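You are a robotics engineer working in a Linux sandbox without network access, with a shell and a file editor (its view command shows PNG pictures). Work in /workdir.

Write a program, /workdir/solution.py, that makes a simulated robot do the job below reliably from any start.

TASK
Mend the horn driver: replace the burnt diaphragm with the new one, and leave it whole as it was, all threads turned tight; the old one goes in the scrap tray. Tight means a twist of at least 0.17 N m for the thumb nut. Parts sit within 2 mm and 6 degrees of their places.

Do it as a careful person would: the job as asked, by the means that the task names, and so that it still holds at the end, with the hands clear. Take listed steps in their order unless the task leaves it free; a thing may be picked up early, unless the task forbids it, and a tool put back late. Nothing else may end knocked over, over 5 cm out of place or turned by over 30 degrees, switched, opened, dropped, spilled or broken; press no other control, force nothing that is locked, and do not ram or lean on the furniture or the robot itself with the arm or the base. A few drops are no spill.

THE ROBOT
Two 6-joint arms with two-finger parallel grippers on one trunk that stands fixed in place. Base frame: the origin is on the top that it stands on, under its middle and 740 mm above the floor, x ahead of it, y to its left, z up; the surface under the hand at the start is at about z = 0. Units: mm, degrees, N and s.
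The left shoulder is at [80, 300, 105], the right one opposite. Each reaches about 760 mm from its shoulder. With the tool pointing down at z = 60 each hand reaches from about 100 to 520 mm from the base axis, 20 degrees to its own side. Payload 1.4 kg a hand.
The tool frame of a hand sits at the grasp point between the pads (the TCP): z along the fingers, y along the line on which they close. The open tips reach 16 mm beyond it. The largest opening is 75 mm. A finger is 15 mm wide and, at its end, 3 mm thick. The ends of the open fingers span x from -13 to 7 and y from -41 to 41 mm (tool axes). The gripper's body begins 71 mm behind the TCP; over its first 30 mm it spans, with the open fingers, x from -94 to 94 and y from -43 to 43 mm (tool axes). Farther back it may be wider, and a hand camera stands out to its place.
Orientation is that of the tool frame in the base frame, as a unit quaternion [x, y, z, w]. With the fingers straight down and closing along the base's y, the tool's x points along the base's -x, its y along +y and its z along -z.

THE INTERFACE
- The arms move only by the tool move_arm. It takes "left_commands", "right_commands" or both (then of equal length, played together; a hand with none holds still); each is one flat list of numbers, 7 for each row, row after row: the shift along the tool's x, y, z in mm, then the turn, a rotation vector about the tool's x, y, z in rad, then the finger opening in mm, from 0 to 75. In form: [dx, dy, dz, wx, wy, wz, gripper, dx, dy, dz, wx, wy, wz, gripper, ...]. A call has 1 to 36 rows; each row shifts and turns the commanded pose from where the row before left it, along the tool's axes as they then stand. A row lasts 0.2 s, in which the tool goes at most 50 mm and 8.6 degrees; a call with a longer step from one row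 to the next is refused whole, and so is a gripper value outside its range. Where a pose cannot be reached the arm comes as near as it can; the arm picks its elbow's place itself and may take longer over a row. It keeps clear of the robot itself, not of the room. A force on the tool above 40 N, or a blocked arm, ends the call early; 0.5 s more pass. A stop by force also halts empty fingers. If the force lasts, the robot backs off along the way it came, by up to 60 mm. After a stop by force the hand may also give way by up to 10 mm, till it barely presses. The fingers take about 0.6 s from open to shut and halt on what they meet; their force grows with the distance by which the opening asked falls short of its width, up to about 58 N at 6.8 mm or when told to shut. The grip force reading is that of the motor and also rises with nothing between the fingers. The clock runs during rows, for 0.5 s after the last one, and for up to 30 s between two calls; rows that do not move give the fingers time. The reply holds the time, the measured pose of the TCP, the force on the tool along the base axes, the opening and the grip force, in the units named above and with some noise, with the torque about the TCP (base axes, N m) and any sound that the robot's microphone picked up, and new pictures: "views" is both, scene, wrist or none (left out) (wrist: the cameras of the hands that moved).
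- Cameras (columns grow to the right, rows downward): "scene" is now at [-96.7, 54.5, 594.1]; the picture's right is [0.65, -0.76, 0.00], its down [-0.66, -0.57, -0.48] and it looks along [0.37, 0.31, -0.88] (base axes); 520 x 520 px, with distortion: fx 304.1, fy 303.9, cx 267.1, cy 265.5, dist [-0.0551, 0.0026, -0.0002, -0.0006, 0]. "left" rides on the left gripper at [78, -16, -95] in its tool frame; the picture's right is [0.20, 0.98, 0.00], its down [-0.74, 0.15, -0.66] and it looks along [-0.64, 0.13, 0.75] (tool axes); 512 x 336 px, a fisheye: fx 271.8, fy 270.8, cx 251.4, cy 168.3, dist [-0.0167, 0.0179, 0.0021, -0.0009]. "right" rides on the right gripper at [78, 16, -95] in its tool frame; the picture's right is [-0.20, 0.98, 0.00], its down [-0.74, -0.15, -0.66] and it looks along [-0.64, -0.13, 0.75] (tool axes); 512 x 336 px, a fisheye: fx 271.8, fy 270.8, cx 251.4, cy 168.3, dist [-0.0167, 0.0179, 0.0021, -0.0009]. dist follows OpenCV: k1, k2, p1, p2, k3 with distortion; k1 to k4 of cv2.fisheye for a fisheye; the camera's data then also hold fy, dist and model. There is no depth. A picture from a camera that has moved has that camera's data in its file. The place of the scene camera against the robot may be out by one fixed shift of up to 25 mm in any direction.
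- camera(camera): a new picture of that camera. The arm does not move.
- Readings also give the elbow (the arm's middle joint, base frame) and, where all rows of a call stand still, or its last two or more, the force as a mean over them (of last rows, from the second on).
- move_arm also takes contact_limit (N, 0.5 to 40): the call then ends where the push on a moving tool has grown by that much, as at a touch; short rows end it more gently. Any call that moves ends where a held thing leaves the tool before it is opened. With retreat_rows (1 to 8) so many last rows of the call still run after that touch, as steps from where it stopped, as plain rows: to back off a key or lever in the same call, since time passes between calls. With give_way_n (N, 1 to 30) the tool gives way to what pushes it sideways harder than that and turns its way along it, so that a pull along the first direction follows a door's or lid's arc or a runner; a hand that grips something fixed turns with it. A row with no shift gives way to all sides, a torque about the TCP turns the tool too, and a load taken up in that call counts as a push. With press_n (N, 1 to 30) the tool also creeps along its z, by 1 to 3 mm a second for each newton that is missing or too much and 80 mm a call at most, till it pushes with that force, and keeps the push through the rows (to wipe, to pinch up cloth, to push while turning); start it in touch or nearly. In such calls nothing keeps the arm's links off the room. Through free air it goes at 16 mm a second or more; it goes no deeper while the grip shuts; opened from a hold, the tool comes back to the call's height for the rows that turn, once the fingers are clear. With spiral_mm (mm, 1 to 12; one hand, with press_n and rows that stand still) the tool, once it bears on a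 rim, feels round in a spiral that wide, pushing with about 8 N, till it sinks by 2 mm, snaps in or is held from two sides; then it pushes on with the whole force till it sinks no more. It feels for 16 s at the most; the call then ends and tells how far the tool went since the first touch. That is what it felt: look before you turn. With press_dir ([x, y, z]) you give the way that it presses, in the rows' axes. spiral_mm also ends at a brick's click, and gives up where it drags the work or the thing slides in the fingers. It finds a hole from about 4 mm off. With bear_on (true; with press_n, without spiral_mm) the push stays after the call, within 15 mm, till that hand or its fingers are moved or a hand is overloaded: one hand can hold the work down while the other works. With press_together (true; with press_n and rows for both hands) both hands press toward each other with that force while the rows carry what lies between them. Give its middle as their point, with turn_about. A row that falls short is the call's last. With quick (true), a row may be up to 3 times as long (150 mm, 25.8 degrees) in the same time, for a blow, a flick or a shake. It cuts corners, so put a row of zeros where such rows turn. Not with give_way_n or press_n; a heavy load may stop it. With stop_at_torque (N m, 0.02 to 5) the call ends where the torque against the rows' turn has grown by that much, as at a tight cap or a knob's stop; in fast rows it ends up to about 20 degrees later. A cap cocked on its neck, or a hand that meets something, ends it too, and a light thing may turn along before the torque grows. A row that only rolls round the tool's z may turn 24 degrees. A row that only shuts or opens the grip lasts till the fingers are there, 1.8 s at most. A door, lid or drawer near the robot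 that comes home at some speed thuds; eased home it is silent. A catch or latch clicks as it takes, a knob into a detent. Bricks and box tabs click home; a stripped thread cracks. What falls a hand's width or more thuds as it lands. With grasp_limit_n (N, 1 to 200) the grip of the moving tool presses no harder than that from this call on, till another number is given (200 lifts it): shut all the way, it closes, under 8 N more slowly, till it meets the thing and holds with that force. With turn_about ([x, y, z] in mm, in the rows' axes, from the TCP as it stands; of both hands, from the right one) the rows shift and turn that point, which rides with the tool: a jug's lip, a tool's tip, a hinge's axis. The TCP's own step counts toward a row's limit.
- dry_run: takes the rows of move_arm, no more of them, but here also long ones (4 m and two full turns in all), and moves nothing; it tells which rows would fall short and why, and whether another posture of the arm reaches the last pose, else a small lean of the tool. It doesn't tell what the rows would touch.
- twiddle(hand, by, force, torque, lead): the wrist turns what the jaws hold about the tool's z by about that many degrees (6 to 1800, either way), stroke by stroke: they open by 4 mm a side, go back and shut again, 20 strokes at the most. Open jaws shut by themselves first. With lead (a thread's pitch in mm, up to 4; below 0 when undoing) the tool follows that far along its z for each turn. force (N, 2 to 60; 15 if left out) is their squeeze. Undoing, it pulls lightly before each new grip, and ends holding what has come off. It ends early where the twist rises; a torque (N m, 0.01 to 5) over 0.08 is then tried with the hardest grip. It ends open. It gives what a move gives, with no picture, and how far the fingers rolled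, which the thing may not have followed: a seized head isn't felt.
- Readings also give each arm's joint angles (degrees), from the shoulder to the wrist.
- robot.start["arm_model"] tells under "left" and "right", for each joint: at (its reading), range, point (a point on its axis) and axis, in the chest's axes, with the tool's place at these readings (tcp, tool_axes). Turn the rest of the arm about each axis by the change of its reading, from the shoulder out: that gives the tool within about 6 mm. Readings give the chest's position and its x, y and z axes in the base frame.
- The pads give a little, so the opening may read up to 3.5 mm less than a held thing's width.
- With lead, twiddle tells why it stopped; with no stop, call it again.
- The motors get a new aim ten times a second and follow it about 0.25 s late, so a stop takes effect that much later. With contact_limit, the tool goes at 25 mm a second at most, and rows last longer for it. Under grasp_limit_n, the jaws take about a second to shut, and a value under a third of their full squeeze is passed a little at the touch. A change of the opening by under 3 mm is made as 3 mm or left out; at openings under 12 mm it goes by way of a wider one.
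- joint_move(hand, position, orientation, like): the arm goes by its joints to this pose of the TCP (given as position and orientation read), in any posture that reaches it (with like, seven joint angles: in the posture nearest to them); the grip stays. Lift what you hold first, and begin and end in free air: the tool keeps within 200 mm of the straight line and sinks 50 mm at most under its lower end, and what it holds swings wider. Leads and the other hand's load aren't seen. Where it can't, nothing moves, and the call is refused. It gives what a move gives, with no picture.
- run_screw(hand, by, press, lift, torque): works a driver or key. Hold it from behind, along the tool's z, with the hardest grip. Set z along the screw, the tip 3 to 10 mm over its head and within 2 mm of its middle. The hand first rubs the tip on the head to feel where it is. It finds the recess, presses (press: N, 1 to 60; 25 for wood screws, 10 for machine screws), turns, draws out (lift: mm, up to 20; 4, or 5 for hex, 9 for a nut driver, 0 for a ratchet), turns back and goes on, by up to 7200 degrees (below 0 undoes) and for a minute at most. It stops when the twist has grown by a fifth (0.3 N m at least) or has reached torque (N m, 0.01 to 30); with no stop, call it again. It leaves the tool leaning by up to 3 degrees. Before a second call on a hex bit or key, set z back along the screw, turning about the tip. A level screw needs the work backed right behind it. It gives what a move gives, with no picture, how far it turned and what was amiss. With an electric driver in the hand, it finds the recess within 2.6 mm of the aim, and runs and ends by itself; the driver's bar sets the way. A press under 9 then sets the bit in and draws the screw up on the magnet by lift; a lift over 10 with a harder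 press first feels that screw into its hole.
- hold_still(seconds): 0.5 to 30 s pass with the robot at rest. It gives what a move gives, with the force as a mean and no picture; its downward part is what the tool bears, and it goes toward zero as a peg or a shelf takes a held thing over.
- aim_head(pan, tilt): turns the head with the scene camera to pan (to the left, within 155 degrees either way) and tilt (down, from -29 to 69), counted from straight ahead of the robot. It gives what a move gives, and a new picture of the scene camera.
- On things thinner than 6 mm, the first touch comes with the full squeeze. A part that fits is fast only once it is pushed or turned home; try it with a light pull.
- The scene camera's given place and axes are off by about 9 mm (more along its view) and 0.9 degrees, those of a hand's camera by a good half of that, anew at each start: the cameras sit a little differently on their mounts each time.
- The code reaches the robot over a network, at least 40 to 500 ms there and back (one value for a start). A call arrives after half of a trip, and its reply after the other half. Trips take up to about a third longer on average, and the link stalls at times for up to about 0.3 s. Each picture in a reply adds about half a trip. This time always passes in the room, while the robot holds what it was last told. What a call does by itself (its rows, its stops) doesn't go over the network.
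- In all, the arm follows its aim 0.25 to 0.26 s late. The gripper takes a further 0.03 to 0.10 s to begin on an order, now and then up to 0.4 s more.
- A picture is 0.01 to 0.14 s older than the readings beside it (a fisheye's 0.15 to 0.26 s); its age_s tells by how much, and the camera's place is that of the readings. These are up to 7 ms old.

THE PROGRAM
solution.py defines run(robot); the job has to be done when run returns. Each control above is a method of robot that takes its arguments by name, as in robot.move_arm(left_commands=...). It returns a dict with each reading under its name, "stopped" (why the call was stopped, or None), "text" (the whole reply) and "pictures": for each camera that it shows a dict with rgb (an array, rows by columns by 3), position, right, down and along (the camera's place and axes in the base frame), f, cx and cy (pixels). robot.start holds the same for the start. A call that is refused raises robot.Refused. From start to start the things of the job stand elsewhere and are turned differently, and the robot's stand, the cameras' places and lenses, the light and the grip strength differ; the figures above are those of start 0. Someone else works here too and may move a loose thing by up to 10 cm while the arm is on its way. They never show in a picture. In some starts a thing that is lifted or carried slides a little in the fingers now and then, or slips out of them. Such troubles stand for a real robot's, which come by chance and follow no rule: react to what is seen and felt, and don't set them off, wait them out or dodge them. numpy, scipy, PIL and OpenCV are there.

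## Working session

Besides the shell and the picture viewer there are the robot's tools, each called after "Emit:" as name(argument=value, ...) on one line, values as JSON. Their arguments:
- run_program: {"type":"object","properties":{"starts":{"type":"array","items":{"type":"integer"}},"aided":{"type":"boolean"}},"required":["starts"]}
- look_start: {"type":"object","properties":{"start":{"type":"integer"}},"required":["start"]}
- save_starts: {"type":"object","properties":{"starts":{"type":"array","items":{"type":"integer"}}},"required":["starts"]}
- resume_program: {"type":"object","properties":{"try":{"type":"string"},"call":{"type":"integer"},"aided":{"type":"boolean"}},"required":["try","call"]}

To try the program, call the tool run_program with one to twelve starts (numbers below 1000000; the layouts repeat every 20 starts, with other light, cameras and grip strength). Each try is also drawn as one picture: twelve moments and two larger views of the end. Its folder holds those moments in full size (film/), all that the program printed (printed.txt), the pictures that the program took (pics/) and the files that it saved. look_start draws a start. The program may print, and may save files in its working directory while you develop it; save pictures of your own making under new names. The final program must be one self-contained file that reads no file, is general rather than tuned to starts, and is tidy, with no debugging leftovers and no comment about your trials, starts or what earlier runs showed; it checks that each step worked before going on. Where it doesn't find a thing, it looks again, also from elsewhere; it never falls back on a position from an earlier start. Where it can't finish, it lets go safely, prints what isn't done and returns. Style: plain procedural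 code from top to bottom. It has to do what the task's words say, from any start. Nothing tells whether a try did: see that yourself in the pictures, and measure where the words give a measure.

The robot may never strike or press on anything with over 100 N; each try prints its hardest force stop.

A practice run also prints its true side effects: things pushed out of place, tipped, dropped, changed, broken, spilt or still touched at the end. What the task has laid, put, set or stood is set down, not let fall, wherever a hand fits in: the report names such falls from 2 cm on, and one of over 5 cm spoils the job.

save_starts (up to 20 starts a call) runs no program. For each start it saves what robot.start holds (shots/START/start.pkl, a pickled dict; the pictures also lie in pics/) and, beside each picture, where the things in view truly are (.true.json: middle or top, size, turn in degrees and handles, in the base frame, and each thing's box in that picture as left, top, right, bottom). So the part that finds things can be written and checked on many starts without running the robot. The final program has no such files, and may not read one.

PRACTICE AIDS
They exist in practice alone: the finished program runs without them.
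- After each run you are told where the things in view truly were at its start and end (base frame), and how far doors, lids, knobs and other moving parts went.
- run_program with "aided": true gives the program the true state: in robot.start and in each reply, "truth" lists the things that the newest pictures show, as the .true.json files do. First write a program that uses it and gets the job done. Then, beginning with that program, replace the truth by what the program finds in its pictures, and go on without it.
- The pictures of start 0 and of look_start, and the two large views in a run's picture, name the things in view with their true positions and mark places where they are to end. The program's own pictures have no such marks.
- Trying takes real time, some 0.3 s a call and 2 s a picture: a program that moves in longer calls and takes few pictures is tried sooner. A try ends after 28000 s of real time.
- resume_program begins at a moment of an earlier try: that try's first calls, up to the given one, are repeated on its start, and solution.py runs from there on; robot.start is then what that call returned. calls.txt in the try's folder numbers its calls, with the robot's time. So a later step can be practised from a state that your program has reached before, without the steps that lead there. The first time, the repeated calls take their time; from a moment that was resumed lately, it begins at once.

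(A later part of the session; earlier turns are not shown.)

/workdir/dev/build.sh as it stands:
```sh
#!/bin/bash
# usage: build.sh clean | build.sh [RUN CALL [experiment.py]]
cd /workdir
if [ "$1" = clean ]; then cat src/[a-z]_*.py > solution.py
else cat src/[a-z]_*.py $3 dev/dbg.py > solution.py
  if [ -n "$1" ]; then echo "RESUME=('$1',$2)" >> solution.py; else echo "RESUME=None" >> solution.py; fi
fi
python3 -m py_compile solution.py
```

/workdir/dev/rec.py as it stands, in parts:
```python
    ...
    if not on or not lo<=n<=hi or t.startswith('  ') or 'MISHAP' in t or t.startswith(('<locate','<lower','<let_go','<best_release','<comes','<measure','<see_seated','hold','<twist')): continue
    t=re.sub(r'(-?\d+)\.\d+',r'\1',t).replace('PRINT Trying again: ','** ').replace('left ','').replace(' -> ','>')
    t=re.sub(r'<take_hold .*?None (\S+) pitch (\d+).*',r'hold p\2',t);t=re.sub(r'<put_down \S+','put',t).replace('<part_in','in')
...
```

Emit:
run_program(starts=[1002,1022,1026,1046,1005,1070,1072,1074,1080,1084], aided=true)

```text
start 1002: the program ran to its end; ended at 1317 s after 745 calls; force stops 0; side effects: none; picture: runs/028_start1002/film.png
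truly, at the start (base frame, mm): new diaphragm middle [290.0, -211.0, 27.0], turned 120.0 degrees; driver back cap middle [271.0, 105.0, 80.0], turned -90.0 degrees; thumb nut middle [229.0, 105.0, 86.0], turned -90.0 degrees; thumb nut middle [313.0, 57.0, 86.0], turned -90.0 degrees; thumb nut middle [313.0, 153.0, 86.0], turned -90.0 degrees; scrap tray inside top [255.0, 260.0, 20.0], turned -90.0 degrees; yellow patch plug middle [413.0, -394.0, 7.0], turned 0.0 degrees; green patch plug middle [413.0, 414.0, 7.0], turned 180.0 degrees; scrap tray middle [255.0, 260.0, 29.0], turned -90.0 degrees; yellow patch plug middle [327.0, -394.0, 7.0], turned 0.0 degrees; driver leaflet middle [571.0, 351.0, 133.0], turned -89.0 degrees; green patch plug middle [327.0, 414.0, 7.0], turned -180.0 degrees; blue patch plug middle [288.0, -394.0, 7.0], turned 0.0 degrees; red patch plug middle [288.0, 414.0, 7.0], turned 180.0 degrees; horn driver magnet middle [285.0, 105.0, 49.0], turned -90.0 degrees; yellow patch lead middle [370.0, -500.0, 3.0]
truly, at the end (base frame, mm): driver back cap middle [271.0, 106.0, 79.0], turned -90.0 degrees; thumb nut middle [229.0, 105.0, 86.0], turned 48.0 degrees; thumb nut middle [313.0, 57.0, 86.0], turned -56.0 degrees; thumb nut middle [313.0, 154.0, 86.0], turned 13.0 degrees; burnt diaphragm middle [258.0, 260.0, 31.0], turned -55.0 degrees; scrap tray inside top [255.0, 260.0, 20.0], turned -90.0 degrees; driver leaflet middle [571.0, 351.0, 133.0], turned -89.0 degrees; yellow patch plug middle [413.0, -394.0, 7.0], turned 0.0 degrees; green patch plug middle [413.0, 414.0, 7.0], turned 180.0 degrees; scrap tray middle [255.0, 260.0, 29.0], turned -90.0 degrees; yellow patch plug middle [327.0, -394.0, 7.0], turned 0.0 degrees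; green patch plug middle [327.0, 414.0, 7.0], turned -180.0 degrees; blue patch plug middle [288.0, -394.0, 7.0], turned 0.0 degrees; red patch plug middle [288.0, 414.0, 7.0], turned 180.0 degrees; horn driver magnet middle [285.0, 105.0, 49.0], turned -90.0 degrees; yellow patch lead middle [370.0, -500.0, 3.0]
The horn driver is mended.

start 1022: the program ran to its end; ended at 1507 s after 1024 calls; force stops 0; side effects: none; picture: runs/028_start1022/film.png
truly, at the start (base frame, mm): new diaphragm middle [290.0, -211.0, 27.0], turned 120.0 degrees; driver back cap middle [271.0, 105.0, 80.0], turned -90.0 degrees; thumb nut middle [229.0, 105.0, 86.0], turned -90.0 degrees; thumb nut middle [313.0, 57.0, 86.0], turned -90.0 degrees; thumb nut middle [313.0, 153.0, 86.0], turned -90.0 degrees; scrap tray inside top [255.0, 260.0, 20.0], turned -90.0 degrees; yellow patch plug middle [413.0, -394.0, 7.0], turned 0.0 degrees; green patch plug middle [413.0, 414.0, 7.0], turned 180.0 degrees; scrap tray middle [255.0, 260.0, 29.0], turned -90.0 degrees; yellow patch plug middle [327.0, -394.0, 7.0], turned 0.0 degrees; driver leaflet middle [571.0, 351.0, 133.0], turned -89.0 degrees; green patch plug middle [327.0, 414.0, 7.0], turned -180.0 degrees; blue patch plug middle [288.0, -394.0, 7.0], turned 0.0 degrees; red patch plug middle [288.0, 414.0, 7.0], turned 180.0 degrees; horn driver magnet middle [285.0, 105.0, 49.0], turned -90.0 degrees; yellow patch lead middle [370.0, -500.0, 3.0]
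truly, at the end (base frame, mm): driver back cap middle [271.0, 104.0, 79.0], turned -89.0 degrees; thumb nut middle [229.0, 105.0, 86.0], turned 30.0 degrees; thumb nut middle [313.0, 57.0, 86.0], turned 119.0 degrees; thumb nut middle [313.0, 154.0, 86.0], turned -164.0 degrees; burnt diaphragm middle [258.0, 260.0, 31.0], turned -45.0 degrees; scrap tray inside top [255.0, 260.0, 20.0], turned -90.0 degrees; yellow patch plug middle [413.0, -394.0, 7.0], turned 0.0 degrees; driver leaflet middle [571.0, 351.0, 133.0], turned -89.0 degrees; green patch plug middle [413.0, 414.0, 7.0], turned 180.0 degrees; scrap tray middle [255.0, 260.0, 29.0], turned -90.0 degrees; yellow patch plug middle [327.0, -394.0, 7.0], turned 0.0 degrees; green patch plug middle [327.0, 414.0, 7.0], turned -180.0 degrees; blue patch plug middle [288.0, -394.0, 7.0], turned 0.0 degrees; red patch plug middle [288.0, 414.0, 7.0], turned 180.0 degrees; horn driver magnet middle [285.0, 105.0, 49.0], turned -90.0 degrees; yellow patch lead middle [370.0, -500.0, 3.0]
The horn driver is mended.

start 1026: the program ran to its end; ended at 1365 s after 815 calls; force stops 0; side effects: none; picture: runs/028_start1026/film.png
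truly, at the start (base frame, mm): new diaphragm middle [285.0, -211.0, 27.0], turned 16.0 degrees; driver back cap middle [271.0, 105.0, 80.0], turned -90.0 degrees; thumb nut middle [229.0, 105.0, 86.0], turned -90.0 degrees; thumb nut middle [313.0, 57.0, 86.0], turned -90.0 degrees; thumb nut middle [313.0, 153.0, 86.0], turned -90.0 degrees; scrap tray inside top [255.0, 260.0, 20.0], turned -90.0 degrees; yellow patch plug middle [413.0, -394.0, 7.0], turned 0.0 degrees; green patch plug middle [413.0, 414.0, 7.0], turned 180.0 degrees; yellow patch plug middle [327.0, -394.0, 7.0], turned 0.0 degrees; scrap tray middle [255.0, 260.0, 29.0], turned -90.0 degrees; driver leaflet middle [580.0, 329.0, 133.0], turned -87.0 degrees; green patch plug middle [327.0, 414.0, 7.0], turned -180.0 degrees; blue patch plug middle [288.0, -394.0, 7.0], turned 0.0 degrees; red patch plug middle [288.0, 414.0, 7.0], turned 180.0 degrees; horn driver magnet middle [285.0, 105.0, 49.0], turned -90.0 degrees; yellow patch lead middle [370.0, -500.0, 3.0]
truly, at the end (base frame, mm): driver back cap middle [270.0, 105.0, 79.0], turned -90.0 degrees; thumb nut middle [229.0, 105.0, 86.0], turned 33.0 degrees; thumb nut middle [313.0, 56.0, 86.0], turned 23.0 degrees; thumb nut middle [313.0, 153.0, 86.0], turned 37.0 degrees; burnt diaphragm middle [260.0, 262.0, 31.0], turned -46.0 degrees; scrap tray inside top [255.0, 260.0, 20.0], turned -90.0 degrees; yellow patch plug middle [413.0, -394.0, 7.0], turned 0.0 degrees; yellow patch plug middle [327.0, -394.0, 7.0], turned 0.0 degrees; driver leaflet middle [580.0, 329.0, 133.0], turned -87.0 degrees; scrap tray middle [255.0, 260.0, 29.0], turned -90.0 degrees; green patch plug middle [413.0, 414.0, 7.0], turned 180.0 degrees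; blue patch plug middle [288.0, -394.0, 7.0], turned 0.0 degrees; green patch plug middle [327.0, 414.0, 7.0], turned -180.0 degrees; red patch plug middle [288.0, 414.0, 7.0], turned 180.0 degrees; horn driver magnet middle [285.0, 105.0, 49.0], turned -90.0 degrees; yellow patch lead middle [370.0, -500.0, 3.0]
The horn driver is mended.

start 1046: the program ran to its end; ended at 1176 s after 650 calls; force stops 0; side effects: hd burnt was dropped, not set down; picture: runs/028_start1046/film.png
truly, at the start (base frame, mm): new diaphragm middle [285.0, -211.0, 27.0], turned 16.0 degrees; driver back cap middle [271.0, 105.0, 80.0], turned -90.0 degrees; thumb nut middle [229.0, 105.0, 86.0], turned -90.0 degrees; thumb nut middle [313.0, 57.0, 86.0], turned -90.0 degrees; thumb nut middle [313.0, 153.0, 86.0], turned -90.0 degrees; scrap tray inside top [255.0, 260.0, 20.0], turned -90.0 degrees; yellow patch plug middle [413.0, -394.0, 7.0], turned 0.0 degrees; green patch plug middle [413.0, 414.0, 7.0], turned 180.0 degrees; yellow patch plug middle [327.0, -394.0, 7.0], turned 0.0 degrees; scrap tray middle [255.0, 260.0, 29.0], turned -90.0 degrees; driver leaflet middle [580.0, 329.0, 133.0], turned -87.0 degrees; green patch plug middle [327.0, 414.0, 7.0], turned -180.0 degrees; blue patch plug middle [288.0, -394.0, 7.0], turned 0.0 degrees; red patch plug middle [288.0, 414.0, 7.0], turned 180.0 degrees; horn driver magnet middle [285.0, 105.0, 49.0], turned -90.0 degrees; yellow patch lead middle [370.0, -500.0, 3.0]
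truly, at the end (base frame, mm): driver back cap middle [271.0, 104.0, 79.0], turned -90.0 degrees; thumb nut middle [229.0, 105.0, 86.0], turned 15.0 degrees; thumb nut middle [313.0, 56.0, 86.0], turned 19.0 degrees; thumb nut middle [313.0, 153.0, 86.0], turned 20.0 degrees; burnt diaphragm middle [273.0, 245.0, 31.0], turned -55.0 degrees; scrap tray inside top [255.0, 260.0, 20.0], turned -90.0 degrees; yellow patch plug middle [413.0, -394.0, 7.0], turned 0.0 degrees; scrap tray middle [255.0, 260.0, 29.0], turned -90.0 degrees; yellow patch plug middle [327.0, -394.0, 7.0], turned 0.0 degrees; green patch plug middle [413.0, 414.0, 7.0], turned 180.0 degrees; driver leaflet middle [580.0, 329.0, 133.0], turned -87.0 degrees; green patch plug middle [327.0, 414.0, 7.0], turned -180.0 degrees; blue patch plug middle [288.0, -394.0, 7.0], turned 0.0 degrees; red patch plug middle [288.0, 414.0, 7.0], turned 180.0 degrees; horn driver magnet middle [285.0, 105.0, 49.0], turned -90.0 degrees; yellow patch lead middle [370.0, -500.0, 3.0]
The horn driver is mended.

start 1005: the program ran to its end; ended at 943 s after 573 calls; force stops 0; side effects: none; picture: runs/028_start1005/film.png
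truly, at the start (base frame, mm): new diaphragm middle [202.0, 170.0, 27.0], turned 171.0 degrees; driver back cap middle [271.0, 305.0, 80.0], turned -90.0 degrees; thumb nut middle [229.0, 305.0, 86.0], turned -90.0 degrees; thumb nut middle [313.0, 257.0, 86.0], turned -90.0 degrees; thumb nut middle [313.0, 353.0, 86.0], turned -90.0 degrees; scrap tray inside top [255.0, 460.0, 20.0], turned -90.0 degrees; yellow patch lead middle [370.0, -300.0, 3.0]; horn driver magnet middle [285.0, 305.0, 49.0], turned -90.0 degrees; yellow patch plug middle [413.0, -194.0, 7.0], turned 0.0 degrees; driver board middle [315.0, 210.0, 12.0], turned -90.0 degrees; yellow patch plug middle [327.0, -194.0, 7.0], turned 0.0 degrees; blue patch plug middle [288.0, -194.0, 7.0], turned 0.0 degrees; blue patch lead middle [245.0, -300.0, 3.0]; driver leaflet middle [579.0, 431.0, 133.0], turned -87.0 degrees; scrap tray middle [255.0, 460.0, 29.0], turned -90.0 degrees; blue patch plug middle [202.0, -194.0, 7.0], turned 0.0 degrees
truly, at the end (base frame, mm): driver back cap middle [270.0, 305.0, 79.0], turned -90.0 degrees; thumb nut middle [229.0, 305.0, 86.0], turned 104.0 degrees; thumb nut middle [313.0, 256.0, 86.0], turned 19.0 degrees; thumb nut middle [313.0, 353.0, 86.0], turned 36.0 degrees; burnt diaphragm middle [255.0, 458.0, 31.0], turned -90.0 degrees; scrap tray inside top [255.0, 460.0, 20.0], turned -90.0 degrees; yellow patch lead middle [370.0, -300.0, 3.0]; horn driver magnet middle [285.0, 305.0, 49.0], turned -90.0 degrees; yellow patch plug middle [413.0, -194.0, 7.0], turned 0.0 degrees; yellow patch plug middle [327.0, -194.0, 7.0], turned 0.0 degrees; driver board middle [315.0, 210.0, 12.0], turned -90.0 degrees; blue patch plug middle [288.0, -194.0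, 7.0], turned 0.0 degrees; blue patch lead middle [245.0, -300.0, 3.0]; driver leaflet middle [579.0, 431.0, 133.0], turned -87.0 degrees; blue patch plug middle [202.0, -194.0, 7.0], turned 0.0 degrees; scrap tray middle [255.0, 460.0, 29.0], turned -90.0 degrees
The horn driver is mended.

start 1070: the program ran to its end; ended at 964 s after 649 calls; force stops 0; side effects: none; picture: runs/028_start1070/film.png
truly, at the start (base frame, mm): new diaphragm middle [291.0, 97.0, 27.0], turned -130.0 degrees; driver back cap middle [271.0, 305.0, 80.0], turned -90.0 degrees; thumb nut middle [229.0, 305.0, 86.0], turned -90.0 degrees; thumb nut middle [313.0, 257.0, 86.0], turned -90.0 degrees; thumb nut middle [313.0, 353.0, 86.0], turned -90.0 degrees; scrap tray inside top [255.0, 460.0, 20.0], turned -90.0 degrees; yellow patch lead middle [370.0, -300.0, 3.0]; horn driver magnet middle [285.0, 305.0, 49.0], turned -90.0 degrees; yellow patch plug middle [413.0, -194.0, 7.0], turned 0.0 degrees; yellow patch plug middle [327.0, -194.0, 7.0], turned 0.0 degrees; driver board middle [315.0, 210.0, 12.0], turned -90.0 degrees; blue patch plug middle [288.0, -194.0, 7.0], turned 0.0 degrees; blue patch lead middle [245.0, -300.0, 3.0]; scrap tray middle [255.0, 460.0, 29.0], turned -90.0 degrees; blue patch plug middle [202.0, -194.0, 7.0], turned 0.0 degrees; driver leaflet middle [564.0, 575.0, 133.0], turned -89.0 degrees
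truly, at the end (base frame, mm): driver back cap middle [272.0, 305.0, 79.0], turned -90.0 degrees; thumb nut middle [229.0, 305.0, 86.0], turned 61.0 degrees; thumb nut middle [313.0, 256.0, 86.0], turned 15.0 degrees; thumb nut middle [313.0, 353.0, 86.0], turned 16.0 degrees; burnt diaphragm middle [258.0, 460.0, 31.0], turned -90.0 degrees; scrap tray inside top [255.0, 460.0, 20.0], turned -90.0 degrees; yellow patch lead middle [370.0, -300.0, 3.0]; horn driver magnet middle [285.0, 305.0, 49.0], turned -90.0 degrees; yellow patch plug middle [413.0, -194.0, 7.0], turned 0.0 degrees; driver board middle [315.0, 210.0, 12.0], turned -90.0 degrees; yellow patch plug middle [327.0, -194.0, 7.0], turned 0.0 degrees; blue patch plug middle [288.0, -194.0, 7.0], turned 0.0 degrees; blue patch lead middle [245.0, -300.0, 3.0]; scrap tray middle [255.0, 460.0, 29.0], turned -90.0 degrees; blue patch plug middle [202.0, -194.0, 7.0], turned 0.0 degrees; driver leaflet middle [564.0, 575.0, 133.0], turned -89.0 degrees
The horn driver is mended.

start 1072: the program ran to its end; ended at 1030 s after 671 calls; force stops 0; side effects: none; picture: runs/028_start1072/film.png
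truly, at the start (base frame, mm): new diaphragm middle [229.0, 191.0, 27.0], turned -86.0 degrees; driver back cap middle [271.0, 305.0, 80.0], turned -90.0 degrees; thumb nut middle [229.0, 305.0, 86.0], turned -90.0 degrees; thumb nut middle [313.0, 257.0, 86.0], turned -90.0 degrees; thumb nut middle [313.0, 353.0, 86.0], turned -90.0 degrees; scrap tray inside top [255.0, 460.0, 20.0], turned -90.0 degrees; yellow patch lead middle [370.0, -300.0, 3.0]; horn driver magnet middle [285.0, 305.0, 49.0], turned -90.0 degrees; yellow patch plug middle [413.0, -194.0, 7.0], turned 0.0 degrees; driver board middle [315.0, 210.0, 12.0], turned -90.0 degrees; yellow patch plug middle [327.0, -194.0, 7.0], turned 0.0 degrees; blue patch plug middle [288.0, -194.0, 7.0], turned 0.0 degrees; blue patch lead middle [245.0, -300.0, 3.0]; scrap tray middle [255.0, 460.0, 29.0], turned -90.0 degrees; blue patch plug middle [202.0, -194.0, 7.0], turned 0.0 degrees; driver leaflet middle [579.0, 526.0, 133.0], turned -88.0 degrees
truly, at the end (base frame, mm): driver back cap middle [272.0, 304.0, 79.0], turned -90.0 degrees; thumb nut middle [229.0, 305.0, 86.0], turned 25.0 degrees; thumb nut middle [313.0, 256.0, 86.0], turned -86.0 degrees; thumb nut middle [313.0, 353.0, 86.0], turned 21.0 degrees; burnt diaphragm middle [257.0, 462.0, 31.0], turned -52.0 degrees; scrap tray inside top [255.0, 460.0, 20.0], turned -90.0 degrees; yellow patch lead middle [370.0, -300.0, 3.0]; horn driver magnet middle [285.0, 305.0, 49.0], turned -90.0 degrees; yellow patch plug middle [413.0, -194.0, 7.0], turned 0.0 degrees; driver board middle [315.0, 210.0, 12.0], turned -90.0 degrees; yellow patch plug middle [327.0, -194.0, 7.0], turned 0.0 degrees; blue patch plug middle [288.0, -194.0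, 7.0], turned 0.0 degrees; blue patch lead middle [245.0, -300.0, 3.0]; scrap tray middle [255.0, 460.0, 29.0], turned -90.0 degrees; blue patch plug middle [202.0, -194.0, 7.0], turned 0.0 degrees; driver leaflet middle [579.0, 526.0, 133.0], turned -88.0 degrees
The horn driver is mended.

start 1074: the program ran to its end; ended at 1027 s after 681 calls; force stops 0; side effects: none; picture: runs/028_start1074/film.png
truly, at the start (base frame, mm): new diaphragm middle [296.0, -203.0, 27.0], turned 119.0 degrees; driver back cap middle [271.0, 105.0, 80.0], turned -90.0 degrees; thumb nut middle [229.0, 105.0, 86.0], turned -90.0 degrees; thumb nut middle [313.0, 57.0, 86.0], turned -90.0 degrees; thumb nut middle [313.0, 153.0, 86.0], turned -90.0 degrees; scrap tray inside top [255.0, 260.0, 20.0], turned -90.0 degrees; yellow patch plug middle [413.0, -394.0, 7.0], turned 0.0 degrees; green patch plug middle [413.0, 414.0, 7.0], turned 180.0 degrees; scrap tray middle [255.0, 260.0, 29.0], turned -90.0 degrees; yellow patch plug middle [327.0, -394.0, 7.0], turned 0.0 degrees; green patch plug middle [327.0, 414.0, 7.0], turned -180.0 degrees; blue patch plug middle [288.0, -394.0, 7.0], turned 0.0 degrees; driver leaflet middle [597.0, 291.0, 133.0], turned -91.0 degrees; red patch plug middle [288.0, 414.0, 7.0], turned 180.0 degrees; horn driver magnet middle [285.0, 105.0, 49.0], turned -90.0 degrees; yellow patch lead middle [370.0, -500.0, 3.0]
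truly, at the end (base frame, mm): driver back cap middle [271.0, 104.0, 79.0], turned -90.0 degrees; thumb nut middle [229.0, 105.0, 86.0], turned -6.0 degrees; thumb nut middle [313.0, 56.0, 86.0], turned -9.0 degrees; thumb nut middle [313.0, 153.0, 86.0], turned -59.0 degrees; burnt diaphragm middle [261.0, 262.0, 31.0], turned -45.0 degrees; scrap tray inside top [255.0, 260.0, 20.0], turned -90.0 degrees; yellow patch plug middle [413.0, -394.0, 7.0], turned 0.0 degrees; green patch plug middle [413.0, 414.0, 7.0], turned 180.0 degrees; yellow patch plug middle [327.0, -394.0, 7.0], turned 0.0 degrees; green patch plug middle [327.0, 414.0, 7.0], turned -180.0 degrees; scrap tray middle [255.0, 260.0, 29.0], turned -90.0 degrees; driver leaflet middle [597.0, 291.0, 133.0], turned -91.0 degrees; blue patch plug middle [288.0, -394.0, 7.0], turned 0.0 degrees; red patch plug middle [288.0, 414.0, 7.0], turned 180.0 degrees; yellow patch lead middle [370.0, -500.0, 3.0]; green patch lead middle [370.0, 520.0, 3.0]
The horn driver is mended.

start 1080: the program ran to its end; ended at 1263 s after 727 calls; force stops 0; side effects: none; picture: runs/028_start1080/film.png
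truly, at the start (base frame, mm): new diaphragm middle [170.0, 98.0, 18.0], turned 153.0 degrees; driver back cap middle [271.0, 305.0, 80.0], turned -90.0 degrees; thumb nut middle [229.0, 305.0, 86.0], turned -90.0 degrees; thumb nut middle [313.0, 257.0, 86.0], turned -90.0 degrees; thumb nut middle [313.0, 353.0, 86.0], turned -90.0 degrees; scrap tray inside top [255.0, 460.0, 20.0], turned -90.0 degrees; yellow patch lead middle [370.0, -300.0, 3.0]; horn driver magnet middle [285.0, 305.0, 49.0], turned -90.0 degrees; yellow patch plug middle [413.0, -194.0, 7.0], turned 0.0 degrees; driver board middle [315.0, 210.0, 12.0], turned -90.0 degrees; yellow patch plug middle [327.0, -194.0, 7.0], turned 0.0 degrees; blue patch plug middle [288.0, -194.0, 7.0], turned 0.0 degrees; blue patch lead middle [245.0, -300.0, 3.0]; scrap tray middle [255.0, 460.0, 29.0], turned -90.0 degrees; blue patch plug middle [202.0, -194.0, 7.0], turned 0.0 degrees; driver leaflet middle [587.0, 500.0, 133.0], turned -87.0 degrees
truly, at the end (base frame, mm): driver back cap middle [271.0, 305.0, 79.0], turned -90.0 degrees; thumb nut middle [229.0, 305.0, 86.0], turned 29.0 degrees; thumb nut middle [313.0, 256.0, 86.0], turned 24.0 degrees; thumb nut middle [313.0, 353.0, 86.0], turned 94.0 degrees; burnt diaphragm middle [258.0, 457.0, 31.0], turned -90.0 degrees; scrap tray inside top [255.0, 460.0, 20.0], turned -90.0 degrees; yellow patch lead middle [370.0, -300.0, 3.0]; horn driver magnet middle [285.0, 305.0, 49.0], turned -90.0 degrees; yellow patch plug middle [413.0, -194.0, 7.0], turned 0.0 degrees; yellow patch plug middle [327.0, -194.0, 7.0], turned 0.0 degrees; driver board middle [315.0, 210.0, 12.0], turned -90.0 degrees; blue patch plug middle [288.0, -194.0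, 7.0], turned 0.0 degrees; blue patch lead middle [245.0, -300.0, 3.0]; blue patch plug middle [202.0, -194.0, 7.0], turned 0.0 degrees; scrap tray middle [255.0, 460.0, 29.0], turned -90.0 degrees; driver leaflet middle [587.0, 500.0, 133.0], turned -87.0 degrees
The horn driver is mended.

start 1084: the program ran to its end; ended at 1231 s after 632 calls; force stops 0; side effects: none; picture: runs/028_start1084/film.png
truly, at the start (base frame, mm): new diaphragm middle [287.0, 85.0, 27.0], turned -7.0 degrees; driver back cap middle [271.0, 305.0, 80.0], turned -90.0 degrees; thumb nut middle [229.0, 305.0, 86.0], turned -90.0 degrees; thumb nut middle [313.0, 257.0, 86.0], turned -90.0 degrees; thumb nut middle [313.0, 353.0, 86.0], turned -90.0 degrees; scrap tray inside top [255.0, 460.0, 20.0], turned -90.0 degrees; yellow patch lead middle [370.0, -300.0, 3.0]; horn driver magnet middle [285.0, 305.0, 49.0], turned -90.0 degrees; yellow patch plug middle [413.0, -194.0, 7.0], turned 0.0 degrees; driver board middle [315.0, 210.0, 12.0], turned -90.0 degrees; yellow patch plug middle [327.0, -194.0, 7.0], turned 0.0 degrees; blue patch plug middle [288.0, -194.0, 7.0], turned 0.0 degrees; blue patch lead middle [245.0, -300.0, 3.0]; driver leaflet middle [579.0, 446.0, 133.0], turned -90.0 degrees; scrap tray middle [255.0, 460.0, 29.0], turned -90.0 degrees; blue patch plug middle [202.0, -194.0, 7.0], turned 0.0 degrees
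truly, at the end (base frame, mm): driver back cap middle [270.0, 305.0, 79.0], turned -91.0 degrees; thumb nut middle [229.0, 305.0, 86.0], turned -75.0 degrees; thumb nut middle [313.0, 256.0, 86.0], turned 15.0 degrees; thumb nut middle [313.0, 353.0, 86.0], turned 24.0 degrees; burnt diaphragm middle [258.0, 459.0, 31.0], turned -89.0 degrees; scrap tray inside top [255.0, 460.0, 20.0], turned -90.0 degrees; yellow patch lead middle [370.0, -300.0, 3.0]; horn driver magnet middle [285.0, 305.0, 49.0], turned -90.0 degrees; yellow patch plug middle [413.0, -194.0, 7.0], turned 0.0 degrees; yellow patch plug middle [327.0, -194.0, 7.0], turned 0.0 degrees; driver board middle [315.0, 210.0, 12.0], turned -90.0 degrees; blue patch plug middle [288.0, -194.0, 7.0], turned 0.0 degrees; blue patch lead middle [245.0, -300.0, 3.0]; driver leaflet middle [579.0, 446.0, 133.0], turned -90.0 degrees; blue patch plug middle [202.0, -194.0, 7.0], turned 0.0 degrees; scrap tray middle [255.0, 460.0, 29.0], turned -90.0 degrees
The horn driver is mended.
```

```bash
cd /workdir; for d in runs/028_*; do echo "== $d"; grep -o "new diap [-0-9,]* t[0-9]*" $d/log.txt | tail -1; grep -E "PRINT|<part_in.*new diaphragm" $d/log.txt | sed -E 's/<part_in (l|r)[a-z]* new diaphragm -> /\1/; s/PRINT Trying again: /T:/' | cut -c1-60 | tr '\n' ';' | cut -c1-1100; echo; done
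```

```text
== runs/028_start1002
new diap 285,106,73 t0
[17] r[298.1, -205.8, 17.9]/3;[20] T:the new diaphragm is not where it was;[23] r[395.4, -196.2, 24.4]/5;[27] r[393.0, -194.1, 19.0]/3;[45] T:the new diaphragm slipped out of the fingers;[49] l[311.0, -159.1, 39.1]/178;[52] r[311.8, -153.2, 34.7]/178;[93] l[264.3, -36.6, 35.7]/87;[297] T:the burnt diaphragm slipped out of the fingers;[344] l[263.3, -37.0, 37.0]/87;[360] T:the new diaphragm slipped out of the fingers;[363] l[96.8, -151.1, 7.4]/1;[366] r[88.0, -141.4, 5.8]/1;[403] l[270.9, -48.0, 17.5]/0;[741] PRINT The horn driver is mended.;

== runs/028_start1005
new diap 285,305,73 t0
[11] l[199.6, 173.6, 17.9]/0;[230] l[199.3, 173.7, 19.2]/0;[571] PRINT The horn driver is mended.;

== runs/028_start1022
new diap 285,105,73 t0
[17] r[297.4, -204.8, 19.3]/3;[30] T:the new diaphragm slipped out of the fingers;[33] r[319.5, -131.7, 44.2]/174;[35] r[324.2, -155.9, 39.4]/176;[74] l[257.4, -27.6, 35.6]/86;[309] lNone;[311] l[260.3, -27.7, 49.0]/124;[314] T:the new diaphragm is not where it was;[318] l[257.4, -25.2, 39.8]/87;[332] T:the new diaphragm slipped out of the fingers;[335] l[154.2, -96.2, 28.1]/178;[337] l[151.7, -96.6, 28.9]/178;[373] lNone;[376] l[237.5, -47.2, 44.7]/89;[408] l[260.8, -42.5, 43.2]/88;[443] l[245.6, -36.8, 22.1]/0;[454] T:the new diaphragm slipped out of the fingers;[457] l[244.5, -36.9, 22.6]/1;[547] T:the thumb nut slipped out of the fingers;[1022] PRINT The horn driver is mended.;

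== runs/028_start1026
new diap 284,105,73 t0
[17] r[287.8, -205.6, 18.3]/1;[32] T:the new diaphragm slipped out of the fingers;[36] l[167.9, -44.5, 23.6]/92;[39] lNone;[41] lNone;[43] l[303.1, -143.5, 15.6]/172;[46] r[277.7, -111.2, 35.9]/86;[49] r[276.2, -111.9, 38.3]/90;[91] l[239.5, -6.0, 15.7]/0;[339] l[237.6, -6.3, 18.4]/0;[353] T:the new diaphragm slipped out of the fingers;[356] l[238.0, 9.2, 37.5]/178;[358] l[236.1, 9.7, 38.8]/178;[387] T:the new diaphragm is not where it was put;[392] l[206.5, -34.3, 19.3]/1;[813] PRINT The horn driver is mended.;

== runs/028_start1046
new diap 285,104,73 t0
[17] r[287.2, -205.1, 19.1]/2;[29] T:the new diaphragm slipped out of the fingers;[33] l[282.0, -147.1, 34.8]/82;[36] r[280.2, -127.3, 39.8]/91;[67] T:the new diaphragm is not where it was put;[71] l[249.2, -5.0, 16.6]/0;[281] T:the burnt diaphragm slipped out of the fingers;[287] l[248.2, -5.4, 18.0]/0;[306] T:the new diaphragm slipped out of the fingers;[309] l[269.1, 55.1, 68.1]/1;[311] l[268.5, 55.5, 69.4]/1;[650] PRINT The horn driver is mended.;

== runs/028_start1070
new diap 286,305,73 t0
[10] l[291.5, 97.5, 18.0]/0;[268] l[284.7, 94.1, 16.7]/0;[281] T:the new diaphragm slipped out of the fingers;[285] l[286.8, 139.6, 16.8]/0;[288] l[285.9, 139.4, 17.2]/0;[642] PRINT The horn driver is mended.;

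== runs/028_start1072
new diap 286,305,73 t0
[11] l[229.9, 195.7, 16.1]/0;[251] l[228.9, 194.9, 18.5]/0;[265] T:the new diaphragm slipped out of the fingers;[269] lNone;[271] lNone;[273] lNone;[276] l[255.9, 243.0, 35.0]/74;[322] l[255.6, 127.4, 18.1]/0;[667] PRINT The horn driver is mended.;

== runs/028_start1074
new diap 285,105,73 t0
[22] r[293.1, -205.8, 18.1]/0;[54] l[239.1, -60.2, 16.6]/0;[300] l[236.5, -63.3, 16.5]/0;[316] T:the new diaphragm slipped out of the fingers;[319] l[235.3, -58.5, 18.1]/1;[321] l[233.3, -59.0, 18.6]/0;[679] PRINT The horn driver is mended.;

== runs/028_start1080
new diap 285,305,73 t0
[12] l[178.0, 97.7, 11.2]/37;[236] l[171.8, 102.0, 11.9]/35;[253] T:the new diaphragm slipped out of the fingers;[257] lNone;[259] lNone;[261] l[191.3, 210.0, 37.9]/178;[263] l[193.3, 209.3, 39.0]/179;[266] T:the new diaphragm is not where it was;[270] l[228.6, 139.3, 39.8]/179;[272] l[229.4, 140.9, 39.6]/178;[307] T:the new diaphragm is not where it was put;[311] l[242.5, 173.3, 39.7]/179;[342] T:the new diaphragm is not where it was put;[345] l[243.8, 165.8, 39.6]/179;[376] T:the new diaphragm is not where it was put;[379] l[230.3, 99.1, 18.6]/0;[715] PRINT The horn driver is mended.;

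== runs/028_start1084
new diap 285,305,73 t0
[11] l[289.7, 86.6, 19.1]/0;[239] l[279.8, 88.6, 18.9]/0;[253] T:the new diaphragm slipped out of the fingers;[257] l[285.4, 132.5, 17.2]/0;[259] l[283.9, 131.5, 18.2]/0;[627] PRINT The horn driver is mended.;
```

```bash
cd /workdir
dev/build.sh clean && python3 dev/lint.py; wc -l solution.py; grep -n -i -E "open\(|pickle|truth|debug|say\(|start [0-9]|run [0-9]|trial" solution.py; head -12 solution.py; python3 -c "import ast;ast.parse(open('solution.py').read())"; cp solution.py dev/solution_029.py
```

```text
unused [] long []
1783 solution.py
322:        def misses(trial):
323:            return np.concatenate([((project(pic, apply(trial, points)) - goal) * normals).sum(1)
import itertools
import math

import cv2
import numpy as np
from scipy.ndimage import binary_fill_holes
from scipy.spatial.transform import Rotation

# Sizes in mm. A shape is a list of upright drums (x, y, radius, bottom, top, edges), where
# edges names the outlines to look for: t = top rim, b = bottom rim, s = sides.
BOARD_Z = 16.0
PLATE_Z = 68.0
```

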